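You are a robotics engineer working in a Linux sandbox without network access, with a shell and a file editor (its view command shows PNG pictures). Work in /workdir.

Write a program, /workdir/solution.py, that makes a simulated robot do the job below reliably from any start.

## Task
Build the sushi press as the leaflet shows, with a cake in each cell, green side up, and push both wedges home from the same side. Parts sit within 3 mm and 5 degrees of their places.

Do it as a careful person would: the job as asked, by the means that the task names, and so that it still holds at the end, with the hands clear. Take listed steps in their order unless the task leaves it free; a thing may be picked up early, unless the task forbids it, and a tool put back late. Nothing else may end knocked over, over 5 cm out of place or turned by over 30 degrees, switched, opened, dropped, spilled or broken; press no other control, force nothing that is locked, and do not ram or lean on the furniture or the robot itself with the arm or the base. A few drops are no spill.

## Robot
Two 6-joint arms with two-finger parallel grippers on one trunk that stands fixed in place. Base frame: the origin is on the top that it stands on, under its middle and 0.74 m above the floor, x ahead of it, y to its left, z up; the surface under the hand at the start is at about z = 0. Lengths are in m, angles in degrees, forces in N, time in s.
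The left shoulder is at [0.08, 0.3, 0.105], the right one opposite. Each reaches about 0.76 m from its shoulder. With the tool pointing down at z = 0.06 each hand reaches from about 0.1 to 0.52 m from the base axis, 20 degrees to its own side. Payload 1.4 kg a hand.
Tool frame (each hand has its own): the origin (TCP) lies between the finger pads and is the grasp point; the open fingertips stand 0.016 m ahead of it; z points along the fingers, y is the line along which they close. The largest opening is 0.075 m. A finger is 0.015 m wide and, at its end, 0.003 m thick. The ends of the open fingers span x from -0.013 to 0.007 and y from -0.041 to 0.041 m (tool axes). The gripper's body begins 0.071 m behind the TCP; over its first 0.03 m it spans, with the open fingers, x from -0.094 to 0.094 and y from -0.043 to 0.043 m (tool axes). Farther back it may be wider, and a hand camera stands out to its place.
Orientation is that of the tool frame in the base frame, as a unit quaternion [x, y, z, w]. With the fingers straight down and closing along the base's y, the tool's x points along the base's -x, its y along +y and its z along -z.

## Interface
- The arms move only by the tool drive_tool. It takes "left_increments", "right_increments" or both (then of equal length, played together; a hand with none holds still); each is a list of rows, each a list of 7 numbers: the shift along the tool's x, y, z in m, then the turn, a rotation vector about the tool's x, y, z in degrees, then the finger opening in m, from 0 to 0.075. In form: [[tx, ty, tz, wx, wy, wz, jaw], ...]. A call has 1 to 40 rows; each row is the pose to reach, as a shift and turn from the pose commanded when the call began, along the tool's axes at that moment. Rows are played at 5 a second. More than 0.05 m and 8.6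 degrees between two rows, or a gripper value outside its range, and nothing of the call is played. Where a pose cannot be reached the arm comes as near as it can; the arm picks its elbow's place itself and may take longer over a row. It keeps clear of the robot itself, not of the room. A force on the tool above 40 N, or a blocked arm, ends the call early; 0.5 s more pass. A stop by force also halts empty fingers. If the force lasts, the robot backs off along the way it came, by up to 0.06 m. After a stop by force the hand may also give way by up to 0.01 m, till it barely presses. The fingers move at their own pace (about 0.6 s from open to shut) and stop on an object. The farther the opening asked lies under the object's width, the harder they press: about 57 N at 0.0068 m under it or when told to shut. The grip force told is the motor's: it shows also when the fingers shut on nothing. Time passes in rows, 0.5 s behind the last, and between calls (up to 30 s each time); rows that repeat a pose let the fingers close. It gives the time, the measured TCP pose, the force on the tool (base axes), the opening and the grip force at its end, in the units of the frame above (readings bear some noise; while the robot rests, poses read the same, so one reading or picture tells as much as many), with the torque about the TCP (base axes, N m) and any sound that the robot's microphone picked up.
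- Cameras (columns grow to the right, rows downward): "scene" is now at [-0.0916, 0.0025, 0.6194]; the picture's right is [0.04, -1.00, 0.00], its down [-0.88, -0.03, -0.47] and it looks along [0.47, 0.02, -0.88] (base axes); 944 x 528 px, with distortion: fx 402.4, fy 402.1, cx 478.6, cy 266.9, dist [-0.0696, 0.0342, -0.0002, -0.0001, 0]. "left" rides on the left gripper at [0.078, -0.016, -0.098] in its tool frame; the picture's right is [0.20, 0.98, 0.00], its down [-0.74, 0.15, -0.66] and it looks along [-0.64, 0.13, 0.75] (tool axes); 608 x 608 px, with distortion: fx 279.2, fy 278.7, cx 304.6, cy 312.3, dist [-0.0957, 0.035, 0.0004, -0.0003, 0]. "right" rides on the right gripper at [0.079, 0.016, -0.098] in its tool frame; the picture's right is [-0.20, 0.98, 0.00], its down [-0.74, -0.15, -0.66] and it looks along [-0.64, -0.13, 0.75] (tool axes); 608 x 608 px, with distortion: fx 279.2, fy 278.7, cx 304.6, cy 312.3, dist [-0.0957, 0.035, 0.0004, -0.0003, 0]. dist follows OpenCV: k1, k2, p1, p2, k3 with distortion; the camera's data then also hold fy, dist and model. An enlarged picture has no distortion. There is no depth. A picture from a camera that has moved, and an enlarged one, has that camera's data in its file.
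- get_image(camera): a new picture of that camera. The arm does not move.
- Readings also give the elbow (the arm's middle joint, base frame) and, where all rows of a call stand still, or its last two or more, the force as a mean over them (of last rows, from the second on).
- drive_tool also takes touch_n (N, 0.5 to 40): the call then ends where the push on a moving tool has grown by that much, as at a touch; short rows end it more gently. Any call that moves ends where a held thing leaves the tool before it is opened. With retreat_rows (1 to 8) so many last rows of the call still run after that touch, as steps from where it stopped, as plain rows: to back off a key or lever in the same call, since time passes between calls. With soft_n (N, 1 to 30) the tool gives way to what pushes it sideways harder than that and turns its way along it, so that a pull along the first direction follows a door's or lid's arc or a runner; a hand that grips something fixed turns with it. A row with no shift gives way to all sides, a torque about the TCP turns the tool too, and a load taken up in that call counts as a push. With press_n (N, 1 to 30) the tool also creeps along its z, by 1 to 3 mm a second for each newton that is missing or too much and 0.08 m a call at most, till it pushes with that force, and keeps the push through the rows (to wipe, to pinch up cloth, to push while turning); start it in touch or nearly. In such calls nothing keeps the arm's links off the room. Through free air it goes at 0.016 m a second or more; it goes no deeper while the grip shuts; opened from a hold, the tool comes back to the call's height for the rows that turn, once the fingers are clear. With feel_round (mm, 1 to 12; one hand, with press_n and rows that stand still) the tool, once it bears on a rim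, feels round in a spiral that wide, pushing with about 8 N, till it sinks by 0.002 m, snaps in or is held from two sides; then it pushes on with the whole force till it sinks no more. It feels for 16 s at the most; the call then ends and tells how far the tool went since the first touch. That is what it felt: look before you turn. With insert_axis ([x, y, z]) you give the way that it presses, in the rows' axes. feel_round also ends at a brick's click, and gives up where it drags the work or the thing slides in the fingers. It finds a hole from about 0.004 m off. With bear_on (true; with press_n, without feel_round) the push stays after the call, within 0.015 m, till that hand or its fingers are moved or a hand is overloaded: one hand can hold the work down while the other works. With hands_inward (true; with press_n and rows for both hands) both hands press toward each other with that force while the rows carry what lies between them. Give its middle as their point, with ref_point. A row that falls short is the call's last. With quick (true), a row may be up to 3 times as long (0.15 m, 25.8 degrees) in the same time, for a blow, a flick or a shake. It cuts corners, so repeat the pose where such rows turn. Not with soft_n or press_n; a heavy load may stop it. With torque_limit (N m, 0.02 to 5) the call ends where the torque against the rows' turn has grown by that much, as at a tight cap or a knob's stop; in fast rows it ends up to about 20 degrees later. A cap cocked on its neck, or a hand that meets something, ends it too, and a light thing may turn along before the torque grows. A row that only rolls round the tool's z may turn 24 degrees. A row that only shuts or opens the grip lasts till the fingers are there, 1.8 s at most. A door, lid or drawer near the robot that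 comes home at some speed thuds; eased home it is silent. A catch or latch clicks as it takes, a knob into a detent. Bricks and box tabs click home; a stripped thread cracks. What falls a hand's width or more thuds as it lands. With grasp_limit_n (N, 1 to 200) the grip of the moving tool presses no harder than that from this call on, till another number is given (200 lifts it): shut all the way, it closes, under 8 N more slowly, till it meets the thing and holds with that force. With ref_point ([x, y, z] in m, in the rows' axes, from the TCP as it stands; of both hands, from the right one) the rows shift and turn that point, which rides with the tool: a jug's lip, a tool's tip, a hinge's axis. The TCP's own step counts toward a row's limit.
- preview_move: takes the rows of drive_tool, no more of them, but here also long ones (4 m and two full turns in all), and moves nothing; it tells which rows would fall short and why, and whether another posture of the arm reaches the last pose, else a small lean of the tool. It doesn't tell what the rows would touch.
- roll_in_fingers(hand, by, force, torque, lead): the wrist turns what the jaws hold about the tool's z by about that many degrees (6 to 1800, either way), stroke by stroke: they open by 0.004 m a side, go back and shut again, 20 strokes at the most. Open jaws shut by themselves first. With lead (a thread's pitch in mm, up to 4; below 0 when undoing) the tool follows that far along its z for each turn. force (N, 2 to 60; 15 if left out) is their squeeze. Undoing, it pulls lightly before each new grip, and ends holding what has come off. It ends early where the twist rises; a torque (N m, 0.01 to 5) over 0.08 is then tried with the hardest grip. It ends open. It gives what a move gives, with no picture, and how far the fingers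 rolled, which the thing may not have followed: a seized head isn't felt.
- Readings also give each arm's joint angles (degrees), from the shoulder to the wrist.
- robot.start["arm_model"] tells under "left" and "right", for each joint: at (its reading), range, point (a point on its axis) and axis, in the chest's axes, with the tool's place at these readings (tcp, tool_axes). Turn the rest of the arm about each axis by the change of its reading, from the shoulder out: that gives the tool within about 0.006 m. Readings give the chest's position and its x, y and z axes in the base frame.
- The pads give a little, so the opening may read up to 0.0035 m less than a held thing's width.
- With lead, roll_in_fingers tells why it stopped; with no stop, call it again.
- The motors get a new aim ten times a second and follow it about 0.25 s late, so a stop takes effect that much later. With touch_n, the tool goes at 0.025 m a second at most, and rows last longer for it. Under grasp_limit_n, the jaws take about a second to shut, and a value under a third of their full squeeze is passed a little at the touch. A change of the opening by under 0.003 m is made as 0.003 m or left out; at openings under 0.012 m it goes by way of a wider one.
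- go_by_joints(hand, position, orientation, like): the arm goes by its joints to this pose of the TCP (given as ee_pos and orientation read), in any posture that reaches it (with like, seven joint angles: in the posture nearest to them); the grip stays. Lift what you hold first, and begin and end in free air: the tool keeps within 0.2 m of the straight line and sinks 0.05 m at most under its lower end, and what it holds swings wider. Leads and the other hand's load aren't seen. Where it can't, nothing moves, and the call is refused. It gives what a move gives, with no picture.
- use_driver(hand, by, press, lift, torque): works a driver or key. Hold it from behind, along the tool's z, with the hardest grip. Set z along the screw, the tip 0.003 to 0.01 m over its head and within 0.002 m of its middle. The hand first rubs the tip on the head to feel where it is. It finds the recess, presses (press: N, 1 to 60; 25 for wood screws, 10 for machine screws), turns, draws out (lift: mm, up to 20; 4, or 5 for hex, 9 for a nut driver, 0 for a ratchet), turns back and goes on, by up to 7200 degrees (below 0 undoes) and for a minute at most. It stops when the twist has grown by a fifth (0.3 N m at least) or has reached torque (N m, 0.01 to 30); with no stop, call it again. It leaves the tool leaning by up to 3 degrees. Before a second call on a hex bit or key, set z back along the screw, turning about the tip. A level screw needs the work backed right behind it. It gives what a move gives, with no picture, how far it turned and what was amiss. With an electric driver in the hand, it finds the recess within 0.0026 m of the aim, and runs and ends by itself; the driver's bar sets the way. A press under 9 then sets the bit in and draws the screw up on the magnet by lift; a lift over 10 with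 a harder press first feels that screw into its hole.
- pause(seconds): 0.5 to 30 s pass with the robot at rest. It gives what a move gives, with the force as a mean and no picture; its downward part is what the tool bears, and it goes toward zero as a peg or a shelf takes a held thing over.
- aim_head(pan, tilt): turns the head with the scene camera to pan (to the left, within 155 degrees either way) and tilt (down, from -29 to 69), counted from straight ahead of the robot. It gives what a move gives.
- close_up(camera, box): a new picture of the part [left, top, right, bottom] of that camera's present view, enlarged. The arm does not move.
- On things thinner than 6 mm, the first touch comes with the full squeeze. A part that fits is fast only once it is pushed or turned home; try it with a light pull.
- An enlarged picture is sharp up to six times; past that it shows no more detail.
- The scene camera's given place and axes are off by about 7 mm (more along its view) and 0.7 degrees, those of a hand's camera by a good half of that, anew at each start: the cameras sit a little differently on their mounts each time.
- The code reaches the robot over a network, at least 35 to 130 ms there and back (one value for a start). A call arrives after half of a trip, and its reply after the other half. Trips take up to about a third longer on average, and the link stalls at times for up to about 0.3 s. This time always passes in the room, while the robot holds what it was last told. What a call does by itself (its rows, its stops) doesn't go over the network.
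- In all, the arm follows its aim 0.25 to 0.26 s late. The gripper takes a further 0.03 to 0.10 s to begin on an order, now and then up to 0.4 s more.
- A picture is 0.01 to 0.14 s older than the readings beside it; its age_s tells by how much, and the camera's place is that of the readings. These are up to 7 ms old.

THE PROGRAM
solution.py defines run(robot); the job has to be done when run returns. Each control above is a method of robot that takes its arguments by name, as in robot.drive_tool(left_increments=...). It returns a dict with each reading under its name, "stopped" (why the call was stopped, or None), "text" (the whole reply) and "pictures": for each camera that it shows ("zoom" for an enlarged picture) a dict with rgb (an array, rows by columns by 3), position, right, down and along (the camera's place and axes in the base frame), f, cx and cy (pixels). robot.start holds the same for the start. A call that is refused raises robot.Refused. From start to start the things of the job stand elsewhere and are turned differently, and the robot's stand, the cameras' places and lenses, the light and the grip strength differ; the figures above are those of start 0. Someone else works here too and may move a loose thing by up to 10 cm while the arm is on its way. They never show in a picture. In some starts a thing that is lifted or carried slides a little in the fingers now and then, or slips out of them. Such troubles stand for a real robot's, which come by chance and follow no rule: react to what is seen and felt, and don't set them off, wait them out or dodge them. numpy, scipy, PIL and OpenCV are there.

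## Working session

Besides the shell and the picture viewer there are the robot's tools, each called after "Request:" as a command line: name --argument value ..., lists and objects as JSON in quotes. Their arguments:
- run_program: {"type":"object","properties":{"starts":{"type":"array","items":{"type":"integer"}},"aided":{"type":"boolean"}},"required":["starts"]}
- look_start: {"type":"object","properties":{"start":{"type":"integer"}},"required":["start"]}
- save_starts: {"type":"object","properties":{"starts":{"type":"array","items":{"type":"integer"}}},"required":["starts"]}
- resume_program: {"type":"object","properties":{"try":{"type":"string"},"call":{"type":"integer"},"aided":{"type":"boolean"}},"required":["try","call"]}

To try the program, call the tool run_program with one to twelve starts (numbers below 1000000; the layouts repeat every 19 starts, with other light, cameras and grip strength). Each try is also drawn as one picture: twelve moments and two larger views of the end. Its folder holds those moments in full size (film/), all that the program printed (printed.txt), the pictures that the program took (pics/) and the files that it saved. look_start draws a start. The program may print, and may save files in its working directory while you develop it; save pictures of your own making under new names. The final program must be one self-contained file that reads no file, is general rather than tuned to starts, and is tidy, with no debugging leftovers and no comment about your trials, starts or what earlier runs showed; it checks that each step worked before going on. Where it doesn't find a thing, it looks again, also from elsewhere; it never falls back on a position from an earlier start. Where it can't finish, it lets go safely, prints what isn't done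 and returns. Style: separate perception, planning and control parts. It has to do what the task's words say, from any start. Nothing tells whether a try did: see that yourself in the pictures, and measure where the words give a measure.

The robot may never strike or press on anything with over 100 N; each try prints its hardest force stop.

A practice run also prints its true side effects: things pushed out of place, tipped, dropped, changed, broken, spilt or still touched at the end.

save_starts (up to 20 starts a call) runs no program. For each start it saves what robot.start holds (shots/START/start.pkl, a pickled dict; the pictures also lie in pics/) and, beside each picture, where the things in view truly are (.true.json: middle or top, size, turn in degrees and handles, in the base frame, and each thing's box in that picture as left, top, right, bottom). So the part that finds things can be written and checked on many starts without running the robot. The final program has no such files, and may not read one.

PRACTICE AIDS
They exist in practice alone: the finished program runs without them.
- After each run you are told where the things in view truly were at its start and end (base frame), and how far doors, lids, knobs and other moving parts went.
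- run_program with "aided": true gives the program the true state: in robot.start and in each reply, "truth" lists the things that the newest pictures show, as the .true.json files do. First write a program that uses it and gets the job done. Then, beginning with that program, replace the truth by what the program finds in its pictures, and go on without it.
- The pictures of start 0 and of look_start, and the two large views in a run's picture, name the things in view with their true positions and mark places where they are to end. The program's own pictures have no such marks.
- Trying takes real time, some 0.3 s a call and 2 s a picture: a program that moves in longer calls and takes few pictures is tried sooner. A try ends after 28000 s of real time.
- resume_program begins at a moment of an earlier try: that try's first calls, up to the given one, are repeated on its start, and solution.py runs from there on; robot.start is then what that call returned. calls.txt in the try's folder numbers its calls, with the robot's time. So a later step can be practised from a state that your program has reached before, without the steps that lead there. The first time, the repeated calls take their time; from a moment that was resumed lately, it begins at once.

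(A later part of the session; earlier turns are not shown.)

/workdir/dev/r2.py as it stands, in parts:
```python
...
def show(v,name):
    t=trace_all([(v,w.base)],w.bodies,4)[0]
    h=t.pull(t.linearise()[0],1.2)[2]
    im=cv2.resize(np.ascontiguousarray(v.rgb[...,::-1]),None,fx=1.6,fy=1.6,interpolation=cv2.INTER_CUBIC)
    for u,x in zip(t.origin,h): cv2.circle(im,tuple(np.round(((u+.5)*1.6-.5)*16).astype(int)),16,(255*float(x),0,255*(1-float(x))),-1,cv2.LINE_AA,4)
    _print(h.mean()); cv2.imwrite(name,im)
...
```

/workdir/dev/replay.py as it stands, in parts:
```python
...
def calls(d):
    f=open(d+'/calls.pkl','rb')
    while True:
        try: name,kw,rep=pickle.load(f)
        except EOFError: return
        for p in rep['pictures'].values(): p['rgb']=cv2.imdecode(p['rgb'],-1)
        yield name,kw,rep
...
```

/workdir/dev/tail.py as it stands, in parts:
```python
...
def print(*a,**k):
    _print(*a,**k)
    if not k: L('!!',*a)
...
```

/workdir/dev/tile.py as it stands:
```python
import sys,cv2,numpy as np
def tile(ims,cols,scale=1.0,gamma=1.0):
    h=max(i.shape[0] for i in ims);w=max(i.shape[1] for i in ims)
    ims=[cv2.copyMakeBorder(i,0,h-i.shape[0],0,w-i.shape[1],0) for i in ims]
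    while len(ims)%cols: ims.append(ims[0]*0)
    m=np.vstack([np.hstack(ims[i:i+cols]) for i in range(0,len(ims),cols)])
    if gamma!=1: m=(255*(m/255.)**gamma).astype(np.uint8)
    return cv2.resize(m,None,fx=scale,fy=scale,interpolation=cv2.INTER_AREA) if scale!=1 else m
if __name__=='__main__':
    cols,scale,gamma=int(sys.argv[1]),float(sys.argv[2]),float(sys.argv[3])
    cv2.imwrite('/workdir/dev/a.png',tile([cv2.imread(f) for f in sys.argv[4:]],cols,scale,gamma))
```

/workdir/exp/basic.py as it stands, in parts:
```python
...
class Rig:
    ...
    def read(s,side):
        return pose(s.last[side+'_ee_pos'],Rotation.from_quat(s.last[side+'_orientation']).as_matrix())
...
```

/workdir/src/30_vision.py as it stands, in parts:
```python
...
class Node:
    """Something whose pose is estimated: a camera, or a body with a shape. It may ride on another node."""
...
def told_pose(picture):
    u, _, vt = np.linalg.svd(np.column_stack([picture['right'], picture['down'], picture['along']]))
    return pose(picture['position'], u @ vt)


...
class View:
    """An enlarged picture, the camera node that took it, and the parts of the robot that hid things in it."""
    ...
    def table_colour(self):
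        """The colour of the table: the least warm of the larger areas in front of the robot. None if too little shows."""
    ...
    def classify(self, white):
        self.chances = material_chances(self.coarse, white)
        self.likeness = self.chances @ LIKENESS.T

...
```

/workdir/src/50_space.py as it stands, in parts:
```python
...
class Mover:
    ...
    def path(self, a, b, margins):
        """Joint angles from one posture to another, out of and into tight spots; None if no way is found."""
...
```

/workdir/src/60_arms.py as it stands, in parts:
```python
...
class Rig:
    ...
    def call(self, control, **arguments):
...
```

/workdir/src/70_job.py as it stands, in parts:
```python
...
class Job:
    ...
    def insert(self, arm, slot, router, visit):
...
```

Request:
run_program --starts '[1]' --aided true

```text
start 1: the program ran to its end; ended at 995 s after 454 calls; force stops 0; side effects: sushi cake2 broken; picture: runs/012_start1/film.png
truly, at the start (base frame, m): sushi press base middle [0.325, 0.01, 0.07], turned -90.0 degrees; long mould wall middle [0.22, 0.307, 0.03], turned -92.0 degrees; thick end wall middle [0.415, 0.505, 0.019], turned -35.0 degrees; thin divider middle [0.38, 0.331, 0.027], turned -2.0 degrees; long mould wall middle [0.278, 0.305, 0.03], turned -92.0 degrees; thick end wall middle [0.479, 0.363, 0.024], turned 174.0 degrees; thin divider middle [0.377, 0.271, 0.027], turned -2.0 degrees; knotweed sushi cake middle [0.215, 0.049, 0.015], turned 142.0 degrees; knotweed sushi cake middle [0.088, -0.145, 0.015], turned -53.0 degrees; knotweed sushi cake middle [0.239, -0.373, 0.023], turned -69.0 degrees; pressing lid middle [0.317, -0.224, 0.027], turned 51.0 degrees; cross bar middle [0.206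, -0.491, 0.007], turned -162.0 degrees; wedge middle [0.463, -0.3, 0.018], turned -38.0 degrees; wedge middle [0.431, -0.103, 0.01], turned 165.0 degrees; sushi mould board middle [0.32, 0.303, 0.008], turned -92.0 degrees; sushi cake board middle [0.315, -0.292, 0.004], turned -90.0 degrees
truly, at the end (base frame, m): sushi press base middle [0.325, 0.01, 0.07], turned -90.0 degrees; long mould wall middle [0.358, 0.009, 0.044], turned 90.0 degrees; thick end wall middle [0.324, 0.095, 0.047], turned 180.0 degrees; thin divider middle [0.324, 0.037, 0.047], turned 0.0 degrees; long mould wall middle [0.292, 0.009, 0.044], turned 90.0 degrees; thick end wall middle [0.324, -0.077, 0.047], turned 180.0 degrees; thin divider middle [0.325, -0.019, 0.047], turned 0.0 degrees; knotweed sushi cake middle [0.216, 0.048, 0.015], turned 142.0 degrees; knotweed sushi cake middle [0.088, -0.145, 0.015], turned -53.0 degrees; knotweed sushi cake middle [0.339, -0.372, 0.023], turned -61.0 degrees; pressing lid middle [0.317, -0.224, 0.027], turned 51.0 degrees; cross bar middle [0.206, -0.491, 0.007], turned -162.0 degrees; wedge middle [0.463, -0.3, 0.018], turned -38.0 degrees; wedge middle [0.431, -0.103, 0.01], turned 165.0 degrees; blue tea bowl middle [-0.023, -0.72, 0.023], turned -90.0 degrees; blue tea bowl middle [0.073, -0.688, 0.023], turned -90.0 degrees
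right end wall: the end wall does not show in the fingers.
right divider: the press does not show where it should.
The right divider stuck 14 mm short of its place.
The right divider stuck 14 mm short of its place.
The right divider stuck 13 mm short of its place.
The right divider stuck 14 mm short of its place.
right divider: the press does not show where it should.
middle cake: the fingers did not close on the cake as they should.
middle cake: the fingers did not close on the cake as they should.
middle cake: the fingers did not close on the cake as they should.
Not in place: middle cake, left cake, right cake, lid, bar, left wedge, right wedge.
```

```bash
cd /workdir; cat > dev/show.sh <<'E'
#!/bin/bash
# compact view of a run's log: show.sh run [from-call] [to-call]
f=$(ls -d /workdir/runs/$1*|head -1)/dev.txt; [ -n "$4" ] && f=$(ls -d /workdir/runs/$1*$4|head -1)/dev.txt
awk -v a=${2:-0} -v b=${3:-99999} '{n=substr($3,2)+0; if(n>=a&&n<=b) print}' $f | grep -vE " q[01]\.[0-9][0-9] " | sed -E "s/^ *[0-9]+ +[0-9]+ //; s/ +/ /g; s/\[ /[/g; s/ \]/]/g; s/\. / /g; s/\.\]/]/g; s/\{'touch_n': ([0-9]+)\.0\}/T\1/; s/ mount .*//; s/-0 /0 /g; s/-0\]/0]/g" | cut -c1-${W:-170}
E
chmod +x dev/show.sh; dev/show.sh 012 0 200 | grep -v " drive "
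```

```text
#10 survey: missing {} cam [-0.5 -1.3 -3 -0.3 0.5 -0.3]
#10 PICK far long wall left w10 tilt 0 jaw 28 g0.6 c0.0 drop None at [217.7 307 48] 
#14 press left True 0.74/584 cam moved [2.5 -4.8 6.9 -1.2 -0.4 -2.1]
#17 press left True 0.66/628 cam moved [-0.1 11 0.2 0.1 1 0.4]
#20 press left True 0.70/790 cam moved [0.9 -1.6 -2 0.2 -0.2 -0.2]
#23 press left True 0.75/602 cam moved [-1.8 1.2 1.4 0.5 0.3 -0.1]
#25 press left True 0.53/747 cam moved [-1.3 0.3 0.1 0.1 0.2 0.1]
#29 loose long wall True 0.69/366 moved [0.4 -0.4 -0.2 0.1 -0.3 0.2] cam [0.5 -0.1 -0.6 0.2 0.1 0.1] err [-1.9 -1.2 -0.1] yaw 88/-92 tilt 0/0
#31 feel_to left 2.1 [-1.7 -0.9 0.7] 0.3 deg
#32 feel_to left 0.6 [-0.4 0 0.5] 0.4 deg
#34 shut {'grasp_limit_n': 40.0} w 9.2 N 36.3
#36 held True 0.57/208 moved [-0.6 -0.6 -0.3 0.6 -0.7 -0.1] w 9.2 err [-2.7 -1.5 0.4] yaw 88/-92 tilt 1/1
#37 check True 0.58/614 [-0.9 1.7 0 0 0 0.1]
#37 PUT left w10 tilt 1 jaw 26 g0.0 c0.0 drop None at [125.6 11.5 39.6]
#42 held True 0.77/206 moved [-0.2 0 0.1 -0.3 -0.3 -0.3] w 9.2 err [-2.1 -3.9 -1.8] yaw -60/120 tilt 1/1
#45 feel_to left 1.5 [0.8 -0.7 1.1] 0.4 deg
#47 PICK far long wall right w10 tilt 0 jaw 28 g1.8 c0.0 drop None at [153.3 -35.7 40] 
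#56 press right True 0.76/619 cam moved [4.2 5.7 9.5 -1 -2 2]
#59 press right True 0.68/625 cam moved [1 4.4 0.5 -0.7 -1.2 0.1]
#62 press right True 0.67/777 cam moved [-2 4.2 4.3 0.6 0.3 0.1]
#65 press right True 0.59/599 cam moved [-0.8 2.3 1.3 0.2 0.4 0.3]
#67 press right True 0.63/792 cam moved [-0.6 -0.2 0.7 0.2 -0.3 0.1]
#71 loose long wall True 0.72/442 moved [-1.1 0.7 -0.4 -0.1 0.1 0] cam [-1 0 -1.7 -0.1 0 0.1] err [-1 -2.3 -0.4] yaw -60/120 tilt 0/0
#73 feel_to left 2.7 [-1.6 -2.1 -0.1] 0.3 deg
#74 feel_to left 1.2 [-0.8 -0.6 -0.6] 0.3 deg
#76 shut {'grasp_limit_n': 40.0} w 9.2 N 36.1
#78 held True 0.77/142 moved [-1 0.1 0.8 0.1 0.2 -0.2] w 9.2 err [-0.6 -1.1 -3] yaw -60/120 tilt 0/0
#79 check True 0.00/0 [0 0 0 0 0 0]
#79 PUT right w10 tilt 0 jaw 20 g0.0 c0.0 drop 0.0 at [358.7 -46.8 60.1]
#85 held True 0.58/129 moved [0.3 0.1 -1.1 0.1 -0.3 0.1] w 9.2 err [1.8 -2.2 -3] yaw -90/90 tilt 0/1
#85 press right True 0.48/611 cam moved [0.6 0.9 1.3 0 0.2 0]
#86 feel_to left 1.3 [-1.2 0.5 0.1] 0.4 deg
#87 feel_to left 1.7 [-0.5 0.7 1.4] 0.4 deg
#90 press right True 0.52/740 cam moved [-0.4 -0.8 -0.3 0 -0.2 0]
#90 seated True 0.70/221 [-0.6 0.2 -0.1] 0.6 deg err [0.6 -0.7 -2.8] yaw -90/90 tilt 1/0
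#90 PICK near long wall left w10 tilt 0 jaw 28 g0.6 c0.0 drop None at [275.8 304.8 47.8] 
#95 loose long wall True 0.74/298 moved [-0.3 -0.5 0.1 0.1 -0.3 0] cam [0.2 0.2 -0.3 0.1 0.1 0] err [-1.7 -2.2 -0.1] yaw 88/-92 tilt 0/0
#97 feel_to left 2.6 [-1.4 0.4 2.1] 0.3 deg
#98 feel_to left 2.7 [-1.6 0.1 2.2] 0.3 deg
#100 shut {'grasp_limit_n': 40.0} w 9.2 N 37.4
#102 held True 0.68/210 moved [-0.9 -0.3 1.3 0.7 -0.7 -0.1] w 9.2 err [-1.8 -2 -0.5] yaw 88/-92 tilt 1/1
#103 check True 0.51/1179 [0 0 0 0 0 0]
#103 PUT left w10 tilt 1 jaw 20 g0.0 c0.1 drop 0.0 at [292.4 7.7 60.5]
#110 held True 0.68/200 moved [0.1 -0.1 0.7 -0.4 1.1 -0.2] w 9.2 err [-1.1 -2 -2.3] yaw -89/90 tilt 1/1
#110 press left True 0.57/665 cam moved [1 -1.6 0.1 -0.4 0.3 0]
#111 feel_to left 1.3 [1.2 -0.4 -0.5] 0.2 deg
#112 held True 0.70/201 moved [0 0 0.2 0 0.1 0] w 9.2 err [1.4 -0.3 -3.5] yaw -89/90 tilt 0/0
#112 press left True 0.59/648 cam moved [-0.5 0.4 0.3 0 -0.1 0.2]
#113 feel_to left 1.6 [0.6 0.2 -1.4] 0.3 deg
#114 feel_to left 1.2 [-0.1 -0.1 1.2] 0.2 deg
#117 press left True 0.58/727 cam moved [-0.3 -0.1 0.2 -0.1 -0.1 0.1]
#117 seated True 0.67/292 [0.4 0.5 -0.1] 0.5 deg err [0.9 -1 -2.8] yaw -90/90 tilt 0/0
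#117 PICK left end wall left w10 tilt 15 cam-low jaw 28 g1.7 c0.0 drop None at [373.3 529.5 33.8] 
#123 loose end wall True 0.79/197 moved [1.6 -1.9 0.2 -0.7 -0.4 0.7] cam [1.9 -1.3 -0.9 0.3 0.3 0.4] err [-3.7 0.1 -0.1] yaw 146/-35 tilt 1/0
#125 feel_to left 1.8 [-1.3 -0.6 0.9] 0.4 deg
#126 feel_to left 1.8 [-0.7 -0.6 1.6] 0.3 deg
#128 shut {'grasp_limit_n': 40.0} w 9.2 N 36.6
#130 held True 0.78/165 moved [0.7 0.2 1.1 0.4 -1.4 -0.2] w 9.2 err [-2.5 -0.8 -1.1] yaw 146/-34 tilt 2/0
#131 check True 0.52/1502 [0 0 0 0 0 0]
#131 PUT left w10 tilt 14 cam-low jaw 20 g0.0 c2.1 drop 0.0 at [371.9 94.6 60.8]
#136 held True 0.78/164 moved [0 -0.1 -0.5 -0.1 -0.2 0] w 9.2 err [-1.7 -0.3 -4.6] yaw 1/-180 tilt 0/2
#136 press left True 0.67/355 cam moved [-0.6 1.5 0.8 0.3 -0.1 0.3]
#137 feel_to left 2.3 [0.3 1.4 -1.9] 0.3 deg
#138 feel_to left 1.5 [0.5 1.4 0.1] 0.2 deg
#139 held True 0.75/161 moved [0 -0.1 -0.3 -0.1 -0.2 0.1] w 9.2 err [-0.6 -0.9 -4] yaw 0/-180 tilt 0/1
#139 press left True 0.64/378 cam moved [0.5 0.4 -0.3 0.2 -0.1 0]
#140 feel_to left 0.7 [-0.3 0.6 0.1] 0.2 deg
#141 feel_to left 1.2 [0.9 0.5 0.7] 0.2 deg
#144 press left True 0.67/499 cam moved [0 0.3 0.4 0.2 0 -0.1]
#144 seated True 0.89/113 [-0.2 1 -1.1] 1.0 deg err [-0.1 -1.2 -3.8] yaw 0/-179 tilt 1/0
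#144 PICK right end wall left w10 tilt 24 cam-low jaw 28 g2.7 c0.0 drop None at [431.2 370.2 50] 
#149 loose end wall True 0.85/242 moved [-1.7 1.1 2.2 -0.6 0.6 0] cam [0.4 -0.5 -0.2 0 0.1 0] err [3.4 0.4 -2.7] yaw 174/174 tilt 5/6
#151 feel_to left 1.0 [0.8 -0.4 0.4] 0.2 deg
#152 feel_to left 0.5 [0.4 0.1 0.2] 0.2 deg
#154 shut {'grasp_limit_n': 40.0} w 9.2 N 38.5
#156 held True 0.81/71 moved [-0.1 0.5 -2.1 0.1 0.3 -0.3] w 9.2 err [2.3 1.4 -2.8] yaw 174/174 tilt 6/6
#157 check True 0.49/1636 [0 0 0 0 0 0]
#157 PUT left w10 tilt 30 cam-low jaw 20 g0.0 c2.6 drop 0.004 at [274 -78.1 72]
#163 held False 0.42/70 moved [0 0 0 0 0 0] w 9.2 err [3.3 -0.9 -4.3] yaw -180/-180 tilt 0/1
#163 !! right end wall: the end wall does not show in the fingers.
#173 check True 0.58/4686 [0 0 0 0 0 0]
#173 survey: missing {} cam [-0.5 -1.3 -3 -0.3 0.5 -0.3]
#174 check True 0.49/1636 [0 0 0 0 0 0]
#174 PUT left w10 tilt 30 cam-low jaw 20 g0.0 c2.6 drop 0.004 at [274 -78.1 72]
#180 held True 0.46/69 moved [0.6 -0.1 0.8 0.3 -1.9 -0.2] w 9.2 err [2.2 -1.2 -5] yaw -180/-180 tilt 2/0
#180 press left True 0.53/921 cam moved [1.4 1 1.7 -0.1 -0.3 -0.1]
#181 feel_to left 0.7 [-0.5 -0.3 -0.5] 0.4 deg
#182 held True 0.50/68 moved [0.3 0 0.5 0.1 -1.4 0.2] w 9.2 err [5.5 0 -3.4] yaw 180/-180 tilt 2/2
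#182 press left True 0.52/1004 cam moved [-0.1 -0.6 -1.1 0 -0.2 0]
#183 feel_to left 1.3 [-0.2 -1.2 -0.5] 0.4 deg
#184 held True 0.46/70 moved [0 0 -0.3 0 0.3 -0.1] w 9.2 err [4.2 -0.6 -3.2] yaw -180/-179 tilt 0/3
#184 press left True 0.54/1011 cam moved [-0.3 0 -0.3 0 0 0]
#185 feel_to left 1.7 [-0.6 -0.5 -1.5] 0.3 deg
#186 feel_to left 2.2 [-1.6 0.7 -1.3] 0.2 deg
#187 held True 0.56/63 moved [0 -0.1 -0.2 -0.2 0.2 0] w 9.2 err [3.8 -0.7 -2.7] yaw -180/-179 tilt 0/3
#187 press left True 0.51/762 cam moved [0 -0.8 0.5 0 0 0.2]
#188 feel_to left 2.3 [-1.3 0.6 -1.7] 0.1 deg
#189 held True 0.56/63 moved [0.1 0 -0.2 0.1 0.1 0.1] w 9.2 err [4.1 -1 -4] yaw -180/-179 tilt 0/3
#189 press left True 0.49/769 cam moved [0.2 0 -0.1 0 -0.1 0]
#190 feel_to left 1.8 [-1.5 -0.5 -0.8] 0.3 deg
#191 held True 0.56/56 moved [-0.7 -0.1 -1.8 0.2 3.1 -0.3] w 9.2 err [2.7 -1.1 -4.7] yaw -180/-179 tilt 3/3
#191 press left True 0.50/775 cam moved [0.4 0.6 -0.1 0 0 -0.1]
#192 feel_to left 1.3 [-0.6 -0.3 -1.1] 0.4 deg
#193 held True 0.61/58 moved [-0.1 0 -0.2 0 0.6 -0.3] w 9.2 err [1 -1.5 -3.9] yaw -180/-179 tilt 1/1
#193 press left True 0.51/739 cam moved [-0.1 -0.1 2.1 0 0.2 0.1]
#194 feel_to left 1.4 [-1.1 0.7 -0.6] 0.4 deg
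#196 feel_to left 1.6 [0.8 -0.1 1.4] 0.5 deg
#199 press left True 0.58/887 cam moved [-0.4 0.6 -0.5 -0.1 0.2 -0.1]
#199 seated True 0.56/162 [0.3 -0.2 -0.2] 0.2 deg err [1.5 -1.8 -2.9] yaw -179/-180 tilt 0/0
#199 PICK left divider left w6 tilt 15 cam-low jaw 24 g0.6 c0.0 drop None at [378 329.6 41.3] 
```

```bash
cd /workdir && dev/show.sh 012 200 300 | grep -v " drive " | grep -vE "feel_to left [012]\." | cut -c1-140 | head -70; echo ...; dev/show.sh 012 300 454 | grep -E "PICK|PUT|!!|shut|loose|again|seated|survey|T4.*w [0-9.]+ [a-z]" | cut -c1-150
```

```text
#204 loose divider True 0.76/200 moved [-2 -1.3 0.6 0.1 0.1 0] cam [0 0.8 -0.9 0.1 0 -0.1] err [-0.4 -0.2 -0.4] yaw 177/-2 tilt 0/0
#209 shut {'grasp_limit_n': 40.0} w 5.3 N 36.4
#211 held True 0.77/130 moved [-2.3 0.2 2.2 0.8 0.5 -0.3] w 5.3 err [1.2 1.5 -3] yaw 178/-2 tilt 1/1
#212 check True 0.50/1771 [0 0 0 0 0 0]
#212 PUT left w6 tilt 15 cam-low jaw 16 g0.0 c0.2 drop 0.0 at [322.7 36.3 61.1]
#217 held True 0.79/131 moved [-0.1 0.1 0.6 0 0.2 0.1] w 5.3 err [2 -1 -6] yaw 180/0 tilt 1/1
#217 press left True 0.65/1100 cam moved [0.2 0 0.6 0.1 0.1 -0.3]
#220 held True 0.72/128 moved [-0.2 0.2 1.1 0.2 0.3 -0.2] w 5.3 err [2.5 0.1 -7.7] yaw -180/0 tilt 1/1
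#220 press left True 0.62/841 cam moved [-0.2 -0.3 -0.5 -0.1 0 0]
#225 press left True 0.59/1071 cam moved [0.3 0.6 0.8 0.2 0 0.1]
#225 seated True 0.73/150 [0.1 0.7 -1.2] 0.6 deg err [1.9 -0.6 -3.9] yaw 180/0 tilt 0/0
#225 PICK right divider left w6 tilt 15 cam-low jaw 24 g0.6 c0.0 drop None at [375.4 269.2 41.5] 
#230 loose divider True 0.71/201 moved [-1.6 -1.7 0.4 0.2 0.1 0.3] cam [-0.5 0.1 -0.9 -0.1 0 -0.1] err [-0.4 0 -0.3] yaw 178/-2 tilt 0/0
#235 shut {'grasp_limit_n': 40.0} w 5.3 N 36.0
#237 held True 0.68/133 moved [-1 0.1 3.2 0.4 0.1 -0.3] w 5.3 err [1.3 0.3 -2.9] yaw 178/-2 tilt 1/0
#238 check True 0.50/1927 [1.7 -0.3 0 0 0 0]
#238 PUT left w6 tilt 15 cam-low jaw 16 g0.0 c0.1 drop 0.0 at [323.7 -21.3 62.4]
#242 held True 0.77/134 moved [-0.1 0.2 1 0.2 0.4 0] w 5.3 err [1.7 -0.2 -5.5] yaw -180/0 tilt 1/1
#242 press left True 0.53/1302 cam moved [-1.3 -0.2 0.5 0.1 0.1 -0.1]
#245 held True 0.72/131 moved [-0.3 0.2 1.1 0.1 0.2 -0.2] w 5.3 err [2.3 -1.3 -7] yaw -180/0 tilt 0/1
#245 press left False 0.40/1041 cam moved [0 0 0 0 0 0]
#246 press left False 0.45/1983 cam moved [0 0 0 0 0 0]
#246 !! right divider: the press does not show where it should.
#255 check True 0.60/5437 [0 0 0 0 0 0]
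#255 survey: missing {} cam [-0.5 -1.3 -3 -0.3 0.5 -0.3]
#256 check True 0.50/1927 [0 0 0 0 0 0]
#256 PUT left w6 tilt 16 cam-low jaw 16 g0.0 c0.2 drop 0.0 at [322.7 -21.8 64.2]
#262 held True 0.79/135 moved [0.1 0.1 0.5 0.1 0.3 0.1] w 5.3 err [3.2 -0.5 -8.1] yaw -180/0 tilt 0/1
#262 press left True 0.53/1295 cam moved [-0.4 0.1 -0.6 0 0 0]
#265 held True 0.73/130 moved [-0.2 0.2 0.8 0.1 0.1 -0.1] w 5.3 err [2.4 -1.9 -7.5] yaw -180/0 tilt 0/2
#265 press left True 0.49/979 cam moved [0.1 -0.1 0.5 -0.1 0.1 0]
#268 feel_to left 15.5 [0 1 15.5] 0.4 deg
#268 !! The right divider stuck 14 mm short of its place.
#270 held True 0.76/131 moved [0 0 0 0 0.2 0] w 5.3 err [3 -1.7 -8.9] yaw -180/0 tilt 0/2
#270 press left True 0.56/990 cam moved [0.2 0.1 -0.2 -0.1 0 -0.1]
#273 feel_to left 16.0 [-0.6 1.8 15.9] 0.3 deg
#273 !! The right divider stuck 14 mm short of its place.
#275 held True 0.75/129 moved [-0.1 0 0.3 0 0.4 0] w 5.3 err [3.1 -0.5 -7.7] yaw -180/0 tilt 1/2
#275 press left True 0.55/977 cam moved [-0.2 0.2 0.1 0.1 0.1 0.1]
#277 held True 0.74/130 moved [0 0 0.1 0 0.1 -0.1] w 5.3 err [3.5 -1.1 -7.7] yaw -180/0 tilt 1/2
#277 press left True 0.54/976 cam moved [-0.2 -0.5 -0.2 0 0 0.1]
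#279 held True 0.75/131 moved [0 0 0.2 0 0 0] w 5.3 err [3.6 -1.5 -9.2] yaw -180/0 tilt 0/2
#279 press left True 0.55/968 cam moved [0.3 -0.7 -0.2 -0.3 0 -0.1]
#282 feel_to left 14.7 [0.3 2.6 14.4] 0.1 deg
#282 !! The right divider stuck 13 mm short of its place.
#284 held True 0.77/132 moved [-0.1 0 -0.4 0.1 1.3 0.1] w 5.3 err [3.1 -1.7 -8.7] yaw -180/0 tilt 1/1
#284 press left True 0.55/984 cam moved [-0.2 0.9 0.1 0.2 0.1 0]
#287 feel_to left 15.2 [-1.2 0.9 15.2] 0.4 deg
#287 !! The right divider stuck 14 mm short of its place.
#289 held True 0.74/129 moved [0 0 -0.1 0 0.8 -0.1] w 5.3 err [3.7 -0.2 -8.4] yaw -179/0 tilt 1/2
#289 press left True 0.55/961 cam moved [0 -0.8 -0.3 -0.1 -0.1 0.1]
#291 held True 0.76/131 moved [0 0 -0.1 0 0 0] w 5.3 err [3.1 -0.8 -8.5] yaw -180/0 tilt 0/2
#291 press left True 0.56/965 cam moved [0.4 -1.1 0 -0.4 0 -0.1]
#294 check True 0.53/1410 [0 0 0 0 0 0]
#294 PUT left w6 tilt 19 cam-low jaw 16 g0.0 c0.3 drop 0.0 at [321.5 -22.2 65.2]
#298 held True 0.72/136 moved [0.1 -0.1 -0.1 0 -0.1 0.1] w 5.3 err [3.6 -1.2 -9] yaw -180/0 tilt 1/1
#298 press left True 0.58/1299 cam moved [-0.5 1.4 -0.1 0.5 0.1 0]
#300 held True 0.78/134 moved [0 -0.1 -0.4 0 0 0.1] w 5.3 err [3 -0.7 -7.8] yaw -180/0 tilt 0/2
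#300 press left True 0.60/1284 cam moved [-0.2 0.1 0.4 0 0.1 0]
...
#302 drive left 4 [6.1 -1.2 20.7] T4 F [-1.2 2 -0.2] w 5.3 stopped in row 3 (left hand): the force on the tool changed by as much 
#303 drive left 3 [2.5 0.7 9.6] T4 F [-1.4 1.2 0.4] w 5.3 stopped in row 2 (left hand): the force on the tool changed by as much 
#309 !! right divider: the press does not show where it should.
#318 survey: missing {} cam [-0.5 -1.3 -3 -0.3 0.5 -0.3]
#319 PUT left w6 tilt 19 cam-low jaw 16 g0.0 c0.3 drop 0.0 at [321.6 -22.1 64.6]
#329 drive left 4 [6.2 -1.4 20.5] T4 F [-0.7 -0.4 -2.2] w 5.3 stopped in row 2 (left hand): the force on the tool changed by as much 
#336 seated True 0.79/135 [0.2 1 -0.6] 0.3 deg err [1.2 -2.3 -3.3] yaw -180/0 tilt 0/0
#336 PICK middle cake right w45 tilt 15 cam-low jaw 63 g1.0 c0.0 drop None at [237.7 -379.6 43.1] 
#342 loose cake False 0.01/276 moved [-1.3 0.1 0.3 0 -0.2 -0.1] cam [-0.7 -0.6 0.1 -0.1 0 0.1] err [-98.1 -9.8 -0.7] yaw 112/-62 tilt 1/0
#343 find again False [239.9 -379.8 22.3] err [-98.1 -9.8 -0.7] yaw 112/-62 tilt 1/0
#343 PICK middle cake right w45 tilt 15 cam-low jaw 63 g0.7 c0.0 drop None at [86.2 -151.3 33.1] 
#347 loose cake False 0.16/347 moved [2.5 -7.2 -5.9 -0.7 -0.2 -1.4] cam [-0.8 -0.8 0.3 0 0 0] err [2.9 0.8 -6] yaw 127/-53 tilt 1/0
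#348 find again False [90.9 -144.2 9] err [2.9 0.8 -6] yaw 127/-53 tilt 1/0
#348 PICK middle cake left w45 tilt 15 cam-low jaw 63 g0.5 c0.0 drop None at [213.3 47.2 29.5] 
#356 loose cake True 0.61/301 moved [-1.2 -2 -0.5 -0.6 0.7 0.1] cam [-0.2 2.9 -3 0 0 -0.1] err [0.3 -0.6 -1.3] yaw 142/142 tilt 0/0
#362 shut {'grasp_limit_n': 4.5} w 38.9 N 2.9
#364 !! middle cake: the fingers did not close on the cake as they should.
#373 survey: missing {} cam [-0.5 -1.3 -3 -0.3 0.5 -0.3]
#373 PICK middle cake right w45 tilt 15 cam-low jaw 63 g1.0 c0.0 drop None at [337.2 -376.5 43.6] 
#377 loose cake True 0.62/268 moved [0.7 -3.6 -0.4 -0.3 1 -0.2] cam [-0.9 2.6 -3.5 -0.1 -0.4 -0.4] err [3.4 -2.8 -0.9] yaw 119/-62 tilt 0/0
#382 shut {'grasp_limit_n': 4.5} w 39.6 N 2.9
#384 !! middle cake: the fingers did not close on the cake as they should.
#392 survey: missing {} cam [-0.5 -1.3 -3 -0.3 0.5 -0.3]
#392 PICK middle cake right w45 tilt 15 cam-low jaw 63 g0.7 c0.0 drop None at [85.2 -150.1 32.8] 
#396 loose cake False 0.18/152 moved [1.8 -6.8 -4.1 -0.6 -1 -0.5] cam [-0.6 -0.2 -0.1 -0.1 0.1 0.1] err [2.3 1 -4.5] yaw 127/-53 tilt 1/0
#397 find again False [90.3 -144 10.5] err [2.3 1 -4.5] yaw 127/-53 tilt 1/0
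#397 PICK middle cake right w45 tilt 15 cam-low jaw 63 g1.0 c0.0 drop None at [339.6 -373.7 43.2] 
#401 loose cake True 0.66/275 moved [-1.3 -0.6 0.2 -0.2 -0.1 0.6] cam [0.8 0.5 -0.3 0.1 -0.1 -0.1] err [3.5 -2.6 -0.7] yaw 120/-61 tilt 1/0
#408 shut {'grasp_limit_n': 4.5} w 31.0 N 6.5
#410 !! middle cake: the fingers did not close on the cake as they should.
#418 survey: missing {} cam [-0.5 -1.3 -3 -0.3 0.5 -0.3]
#418 PICK middle cake right w45 tilt 16 cam-low jaw 63 g1.0 c0.0 drop None at [340.7 -374.6 43.3] 
#422 loose cake False 0.12/267 moved [2.9 -1.6 -0.3 -0.6 0.6 0.4] cam [-0.4 -0.3 0.4 0 0 0.1] err [3.4 1.7 -1] yaw 120/-61 tilt 1/0
#423 find again False [342.4 -370.3 22] err [3.4 1.7 -1] yaw 120/-61 tilt 1/0
#423 PICK middle cake right w45 tilt 15 cam-low jaw 63 g0.7 c0.0 drop None at [86.7 -151.7 33] 
#427 loose cake False 0.15/348 moved [4.5 -6.3 -4.2 -2.2 -0.9 -0.2] cam [-0.1 -0.3 0.1 0 -0.1 0] err [1.4 1 -4.4] yaw 127/-53 tilt 2/0
#428 find again False [89.4 -144 10.6] err [1.4 1 -4.4] yaw 127/-53 tilt 2/0
#428 PICK middle cake left w45 tilt 15 cam-low jaw 63 g0.5 c0.0 drop None at [215.4 48.6 28.9] 
#436 loose cake False 0.06/189 moved [-1.6 8.7 -4 1.8 -2.7 -0.4] cam [0.9 0.3 0.2 0 0.1 0] err [-3.9 -7.5 -5.4] yaw 142/142 tilt 3/0
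#437 find again False [212.1 40.5 9.6] err [-3.9 -7.5 -5.4] yaw 142/142 tilt 3/0
#446 survey: missing {} cam [-0.5 -1.3 -3 -0.3 0.5 -0.3]
#446 PICK middle cake right w45 tilt 15 cam-low jaw 63 g1.0 c0.0 drop None at [340.1 -380.6 43.7] 
#450 loose cake False 0.10/245 moved [0.9 -7 -2.3 -1.8 2 -0.9] cam [-0.2 -0.3 0.2 0 -0.1 0] err [7.4 -2.9 -2.6] yaw 120/-61 tilt 2/0
#451 find again False [346.4 -374.9 20.4] err [7.4 -2.9 -2.6] yaw 120/-61 tilt 2/0
#454 !! Not in place: middle cake, left cake, right cake, lid, bar, left wedge, right wedge.
```

```bash
cd /workdir && python3 dev/tile.py 4 0.62 1 $(for n in 163 217 245 279 343 347 348 356 422 427 436 437; do ls runs/012_start1/ov/${n}_* | tail -1; done); dev/show.sh 012 356 364;  dev/show.sh 012 402 410; python3 - <<'E'
import pickle
f=open('/workdir/runs/012_start1/calls.pkl','rb'); n=-1
while True:
    try: name,kw,rep=pickle.load(f)
    except EOFError: break
    n+=1
    if 360<=n<=363 or 405<=n<=409: 
        s='left' if 'left_increments' in kw else 'right'; print(n,rep['time_s'],kw.get('grasp_limit_n'),kw[s+'_increments'][-1][-1],rep[s+'_gripper_width'],rep[s+'_gripper_force'])
    if n==362: print(rep['text'])
E
```

```text
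#356 loose cake True 0.61/301 moved [-1.2 -2 -0.5 -0.6 0.7 0.1] cam [-0.2 2.9 -3 0 0 -0.1] err [0.3 -0.6 -1.3] yaw 142/142 tilt 0/0
#358 drive left 5 [6.5 -1.2 24.1] T4 F [-0.2 0.7 1.6] w 63.0 
#358 feel_to left 1.1 [-0.1 -0.4 1] 0.4 deg
#359 drive left 2 [1 -0.2 3.9] T4 F [0.2 0.2 0.9] w 63.0 
#359 feel_to left 0.9 [-0.6 -0.4 0.6] 0.3 deg
#362 shut {'grasp_limit_n': 4.5} w 38.9 N 2.9
#364 !! middle cake: the fingers did not close on the cake as they should.
#403 drive right 4 [5.8 0.1 20.2] T4 F [1.1 0.6 0] w 63.4 
#403 feel_to left 1.0 [0.1 -0.1 -1] 0.3 deg
#404 drive right 2 [1.1 0 3.7] T4 F [-0.1 0.9 -0.1] w 63.4 
#404 feel_to left 0.5 [-0.4 0 -0.1] 0.2 deg
#408 shut {'grasp_limit_n': 4.5} w 31.0 N 6.5
#410 !! middle cake: the fingers did not close on the cake as they should.
360 748.9 4.5 0.0 0.0393 2.8
361 749.7 4.5 0.0 0.0389 3.4
362 750.5 4.5 0.0 0.0389 2.9
time_s: 750.5
left_ee_pos: [0.2156, 0.0552, 0.03]
left_orientation: [-0.414, 0.902, 0.07, 0.099]
left_contact_force: [0.9, -0.6, 0.4]
left_mean force: [0.45, -0.3, 0.43]
left_moment: [-0.02, 0.02, 0.0]
left_gripper_width: 0.0389
left_gripper_force: 2.9
left_joint angles: [56.5, 10.6, 0.0, 113.9, 61.8, 102.5, 106.5]
left_elbow: [0.098, 0.2431, 0.365]
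right_ee_pos: [-0.0538, -0.545, 0.141]
right_orientation: [0.843, 0.537, -0.036, 0.023]
right_contact_force: [0.6, 0.3, -0.5]
right_mean force: [-0.12, -0.47, 0.03]
right_moment: [0.01, -0.01, -0.01]
right_gripper_width: 0.0634
right_gripper_force: 0.1
right_joint angles: [-114.9, 4.7, 0.0, 95.4, 75.0, 90.0, 0.0]
right_elbow: [0.042, -0.338, 0.368]
left joints allow a turn about the tool's z of: [230.0, -10.0]
chest position: [0.0, 0.0, 0.1049]
chest axes: [[1.0, 0.0, 0.0], [0.0, 1.0, 0.0], [0.0, 0.0, 1.0]]
head pan, tilt: [-5.0, 57.9]
363 751.6 None 0.063 0.063 0.0
405 848.9 4.5 0.0 0.0383 8.6
406 850.2 4.5 0.0 0.032 13.0
407 851.6 4.5 0.0 0.0314 7.3
408 852.4 4.5 0.0 0.031 6.5
409 853.5 None 0.063 0.063 0.1
```

View /workdir/dev/a.png

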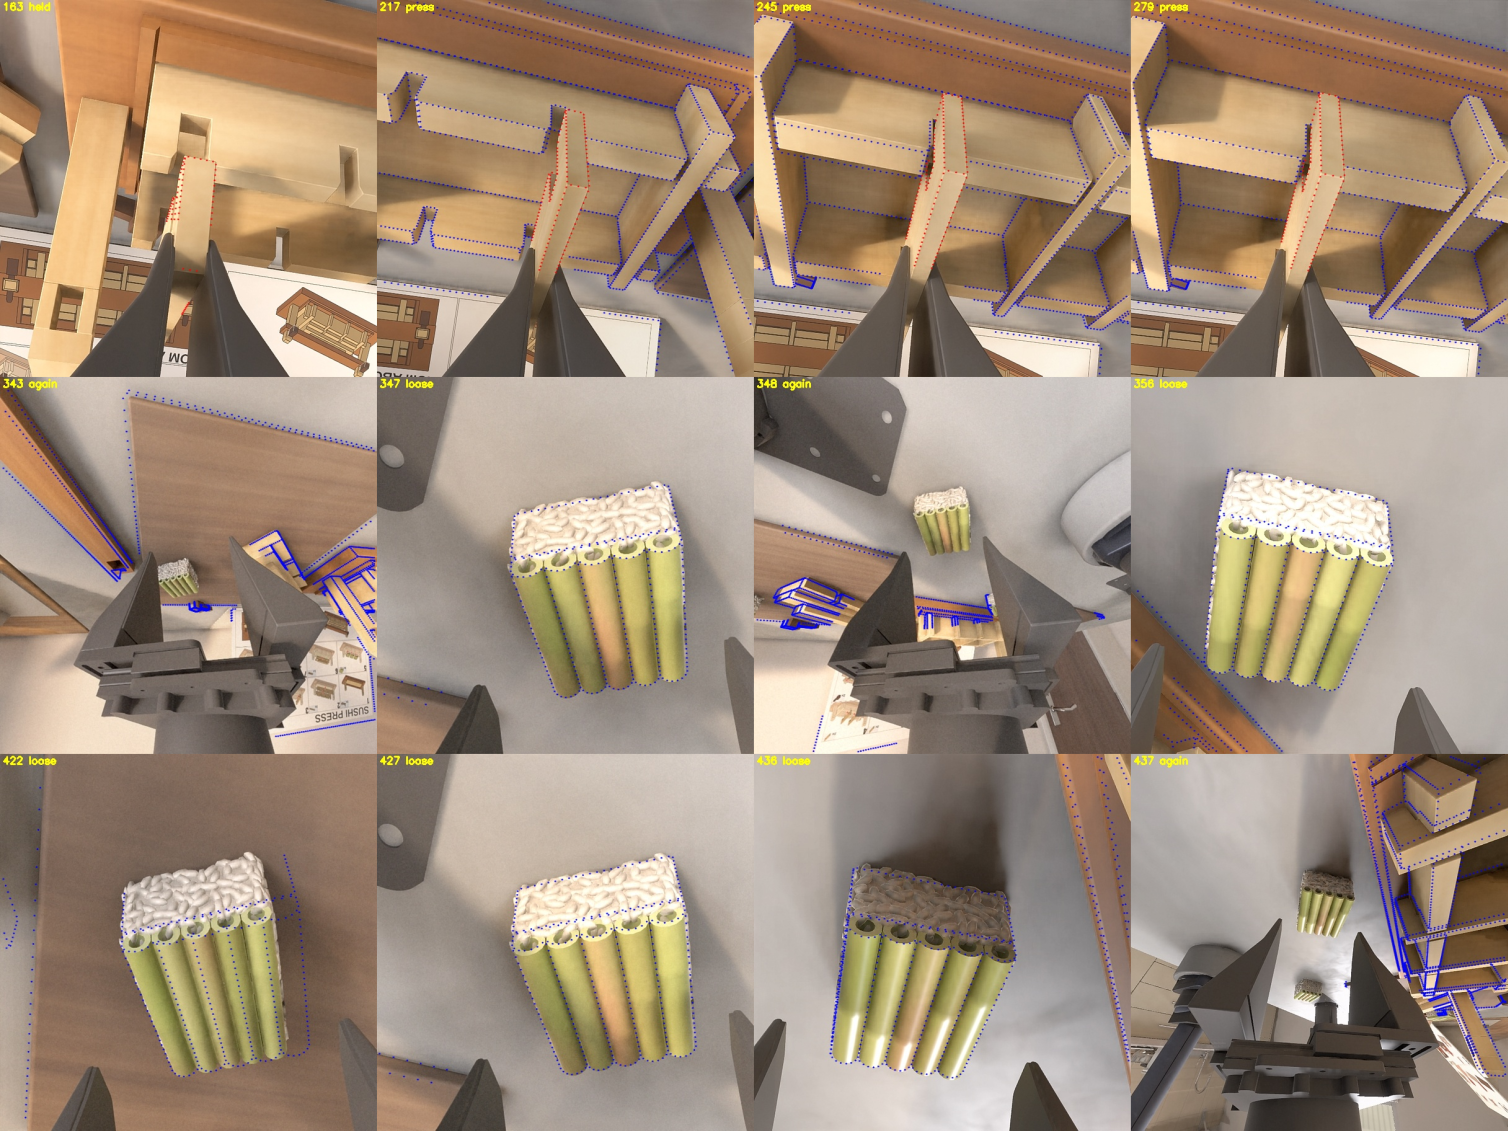

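```bash
cd /workdir && cat > dev/pics.py <<'E'
# load(run) -> {call: (kw, rep)} with pictures decoded lazily
import glob,pickle,cv2
def load(run,start=''):
    f=open(sorted(glob.glob('/workdir/runs/%s*%s'%(run,start)))[0]+'/calls.pkl','rb'); out=[]
    while True:
        try: out.append(pickle.load(f))
        except EOFError: return out
def pic(call,name='zoom'):
    p=dict(call[2]['pictures'][name]); p['rgb']=cv2.imdecode(p['rgb'],-1); return p
E
cat > dev/k1.py <<'E'
import sys,glob; sys.path.insert(0,'/workdir')
for f in sorted(glob.glob('/workdir/src/*.py'))[:7]: exec(compile(open(f).read(),f,'exec'))
from dev.pics import *; from dev.tile import tile
c=load('012'); ims=[]
col=np.array([(0,0,0),(140,230,255),(0,130,255),(20,40,90),(90,90,160),(0,220,0),(255,255,255),(128,128,128)],np.float32)
wh={}
for n,x in enumerate(c):
    if x[0]=='close_up' and x[1]['box'][2]-x[1]['box'][0]==608:
        p=pic(x); v=View(p,Node(told_pose(p))); t=v.table_colour(); wh.setdefault(x[1]['camera'],[]).append(t); print(n,x[1]['camera'],t)
for n in (347,348,356,422,436,279):
    p=pic(c[n]); v=View(p,Node(told_pose(p))); v.classify(np.median(wh[c[n][1]['camera']][:3],axis=0))
    ims+=[cv2.resize(v.rgb[...,::-1],(304,304)),(v.chances@col).astype(np.uint8)]
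cv2.imwrite('dev/a.png',tile(ims,4,1.2))
E
python3 dev/k1.py
```

```text
14 left [157.99786 150.6587  145.83257]
17 left [156.12692 148.98676 144.74911]
56 right [138.60687 127.78476 120.26449]
59 right [151.96265 142.10298 134.58815]
67 right [168.80989 154.45865 142.70059]
246 left [129.93985  122.23409  118.167656]
309 left [120.194496 113.42396  110.167114]
343 right [179.94736 163.40703 149.69733]
348 right [147.65712 137.367   128.20656]
397 right [138.55421 129.01086 120.41293]
423 right [121.03654   92.36121   74.609146]
428 right [145.9562  135.83917 126.80078]
437 left [165.76189 157.43901 152.27621]
451 right [120.61745  97.76218  81.95468]
```

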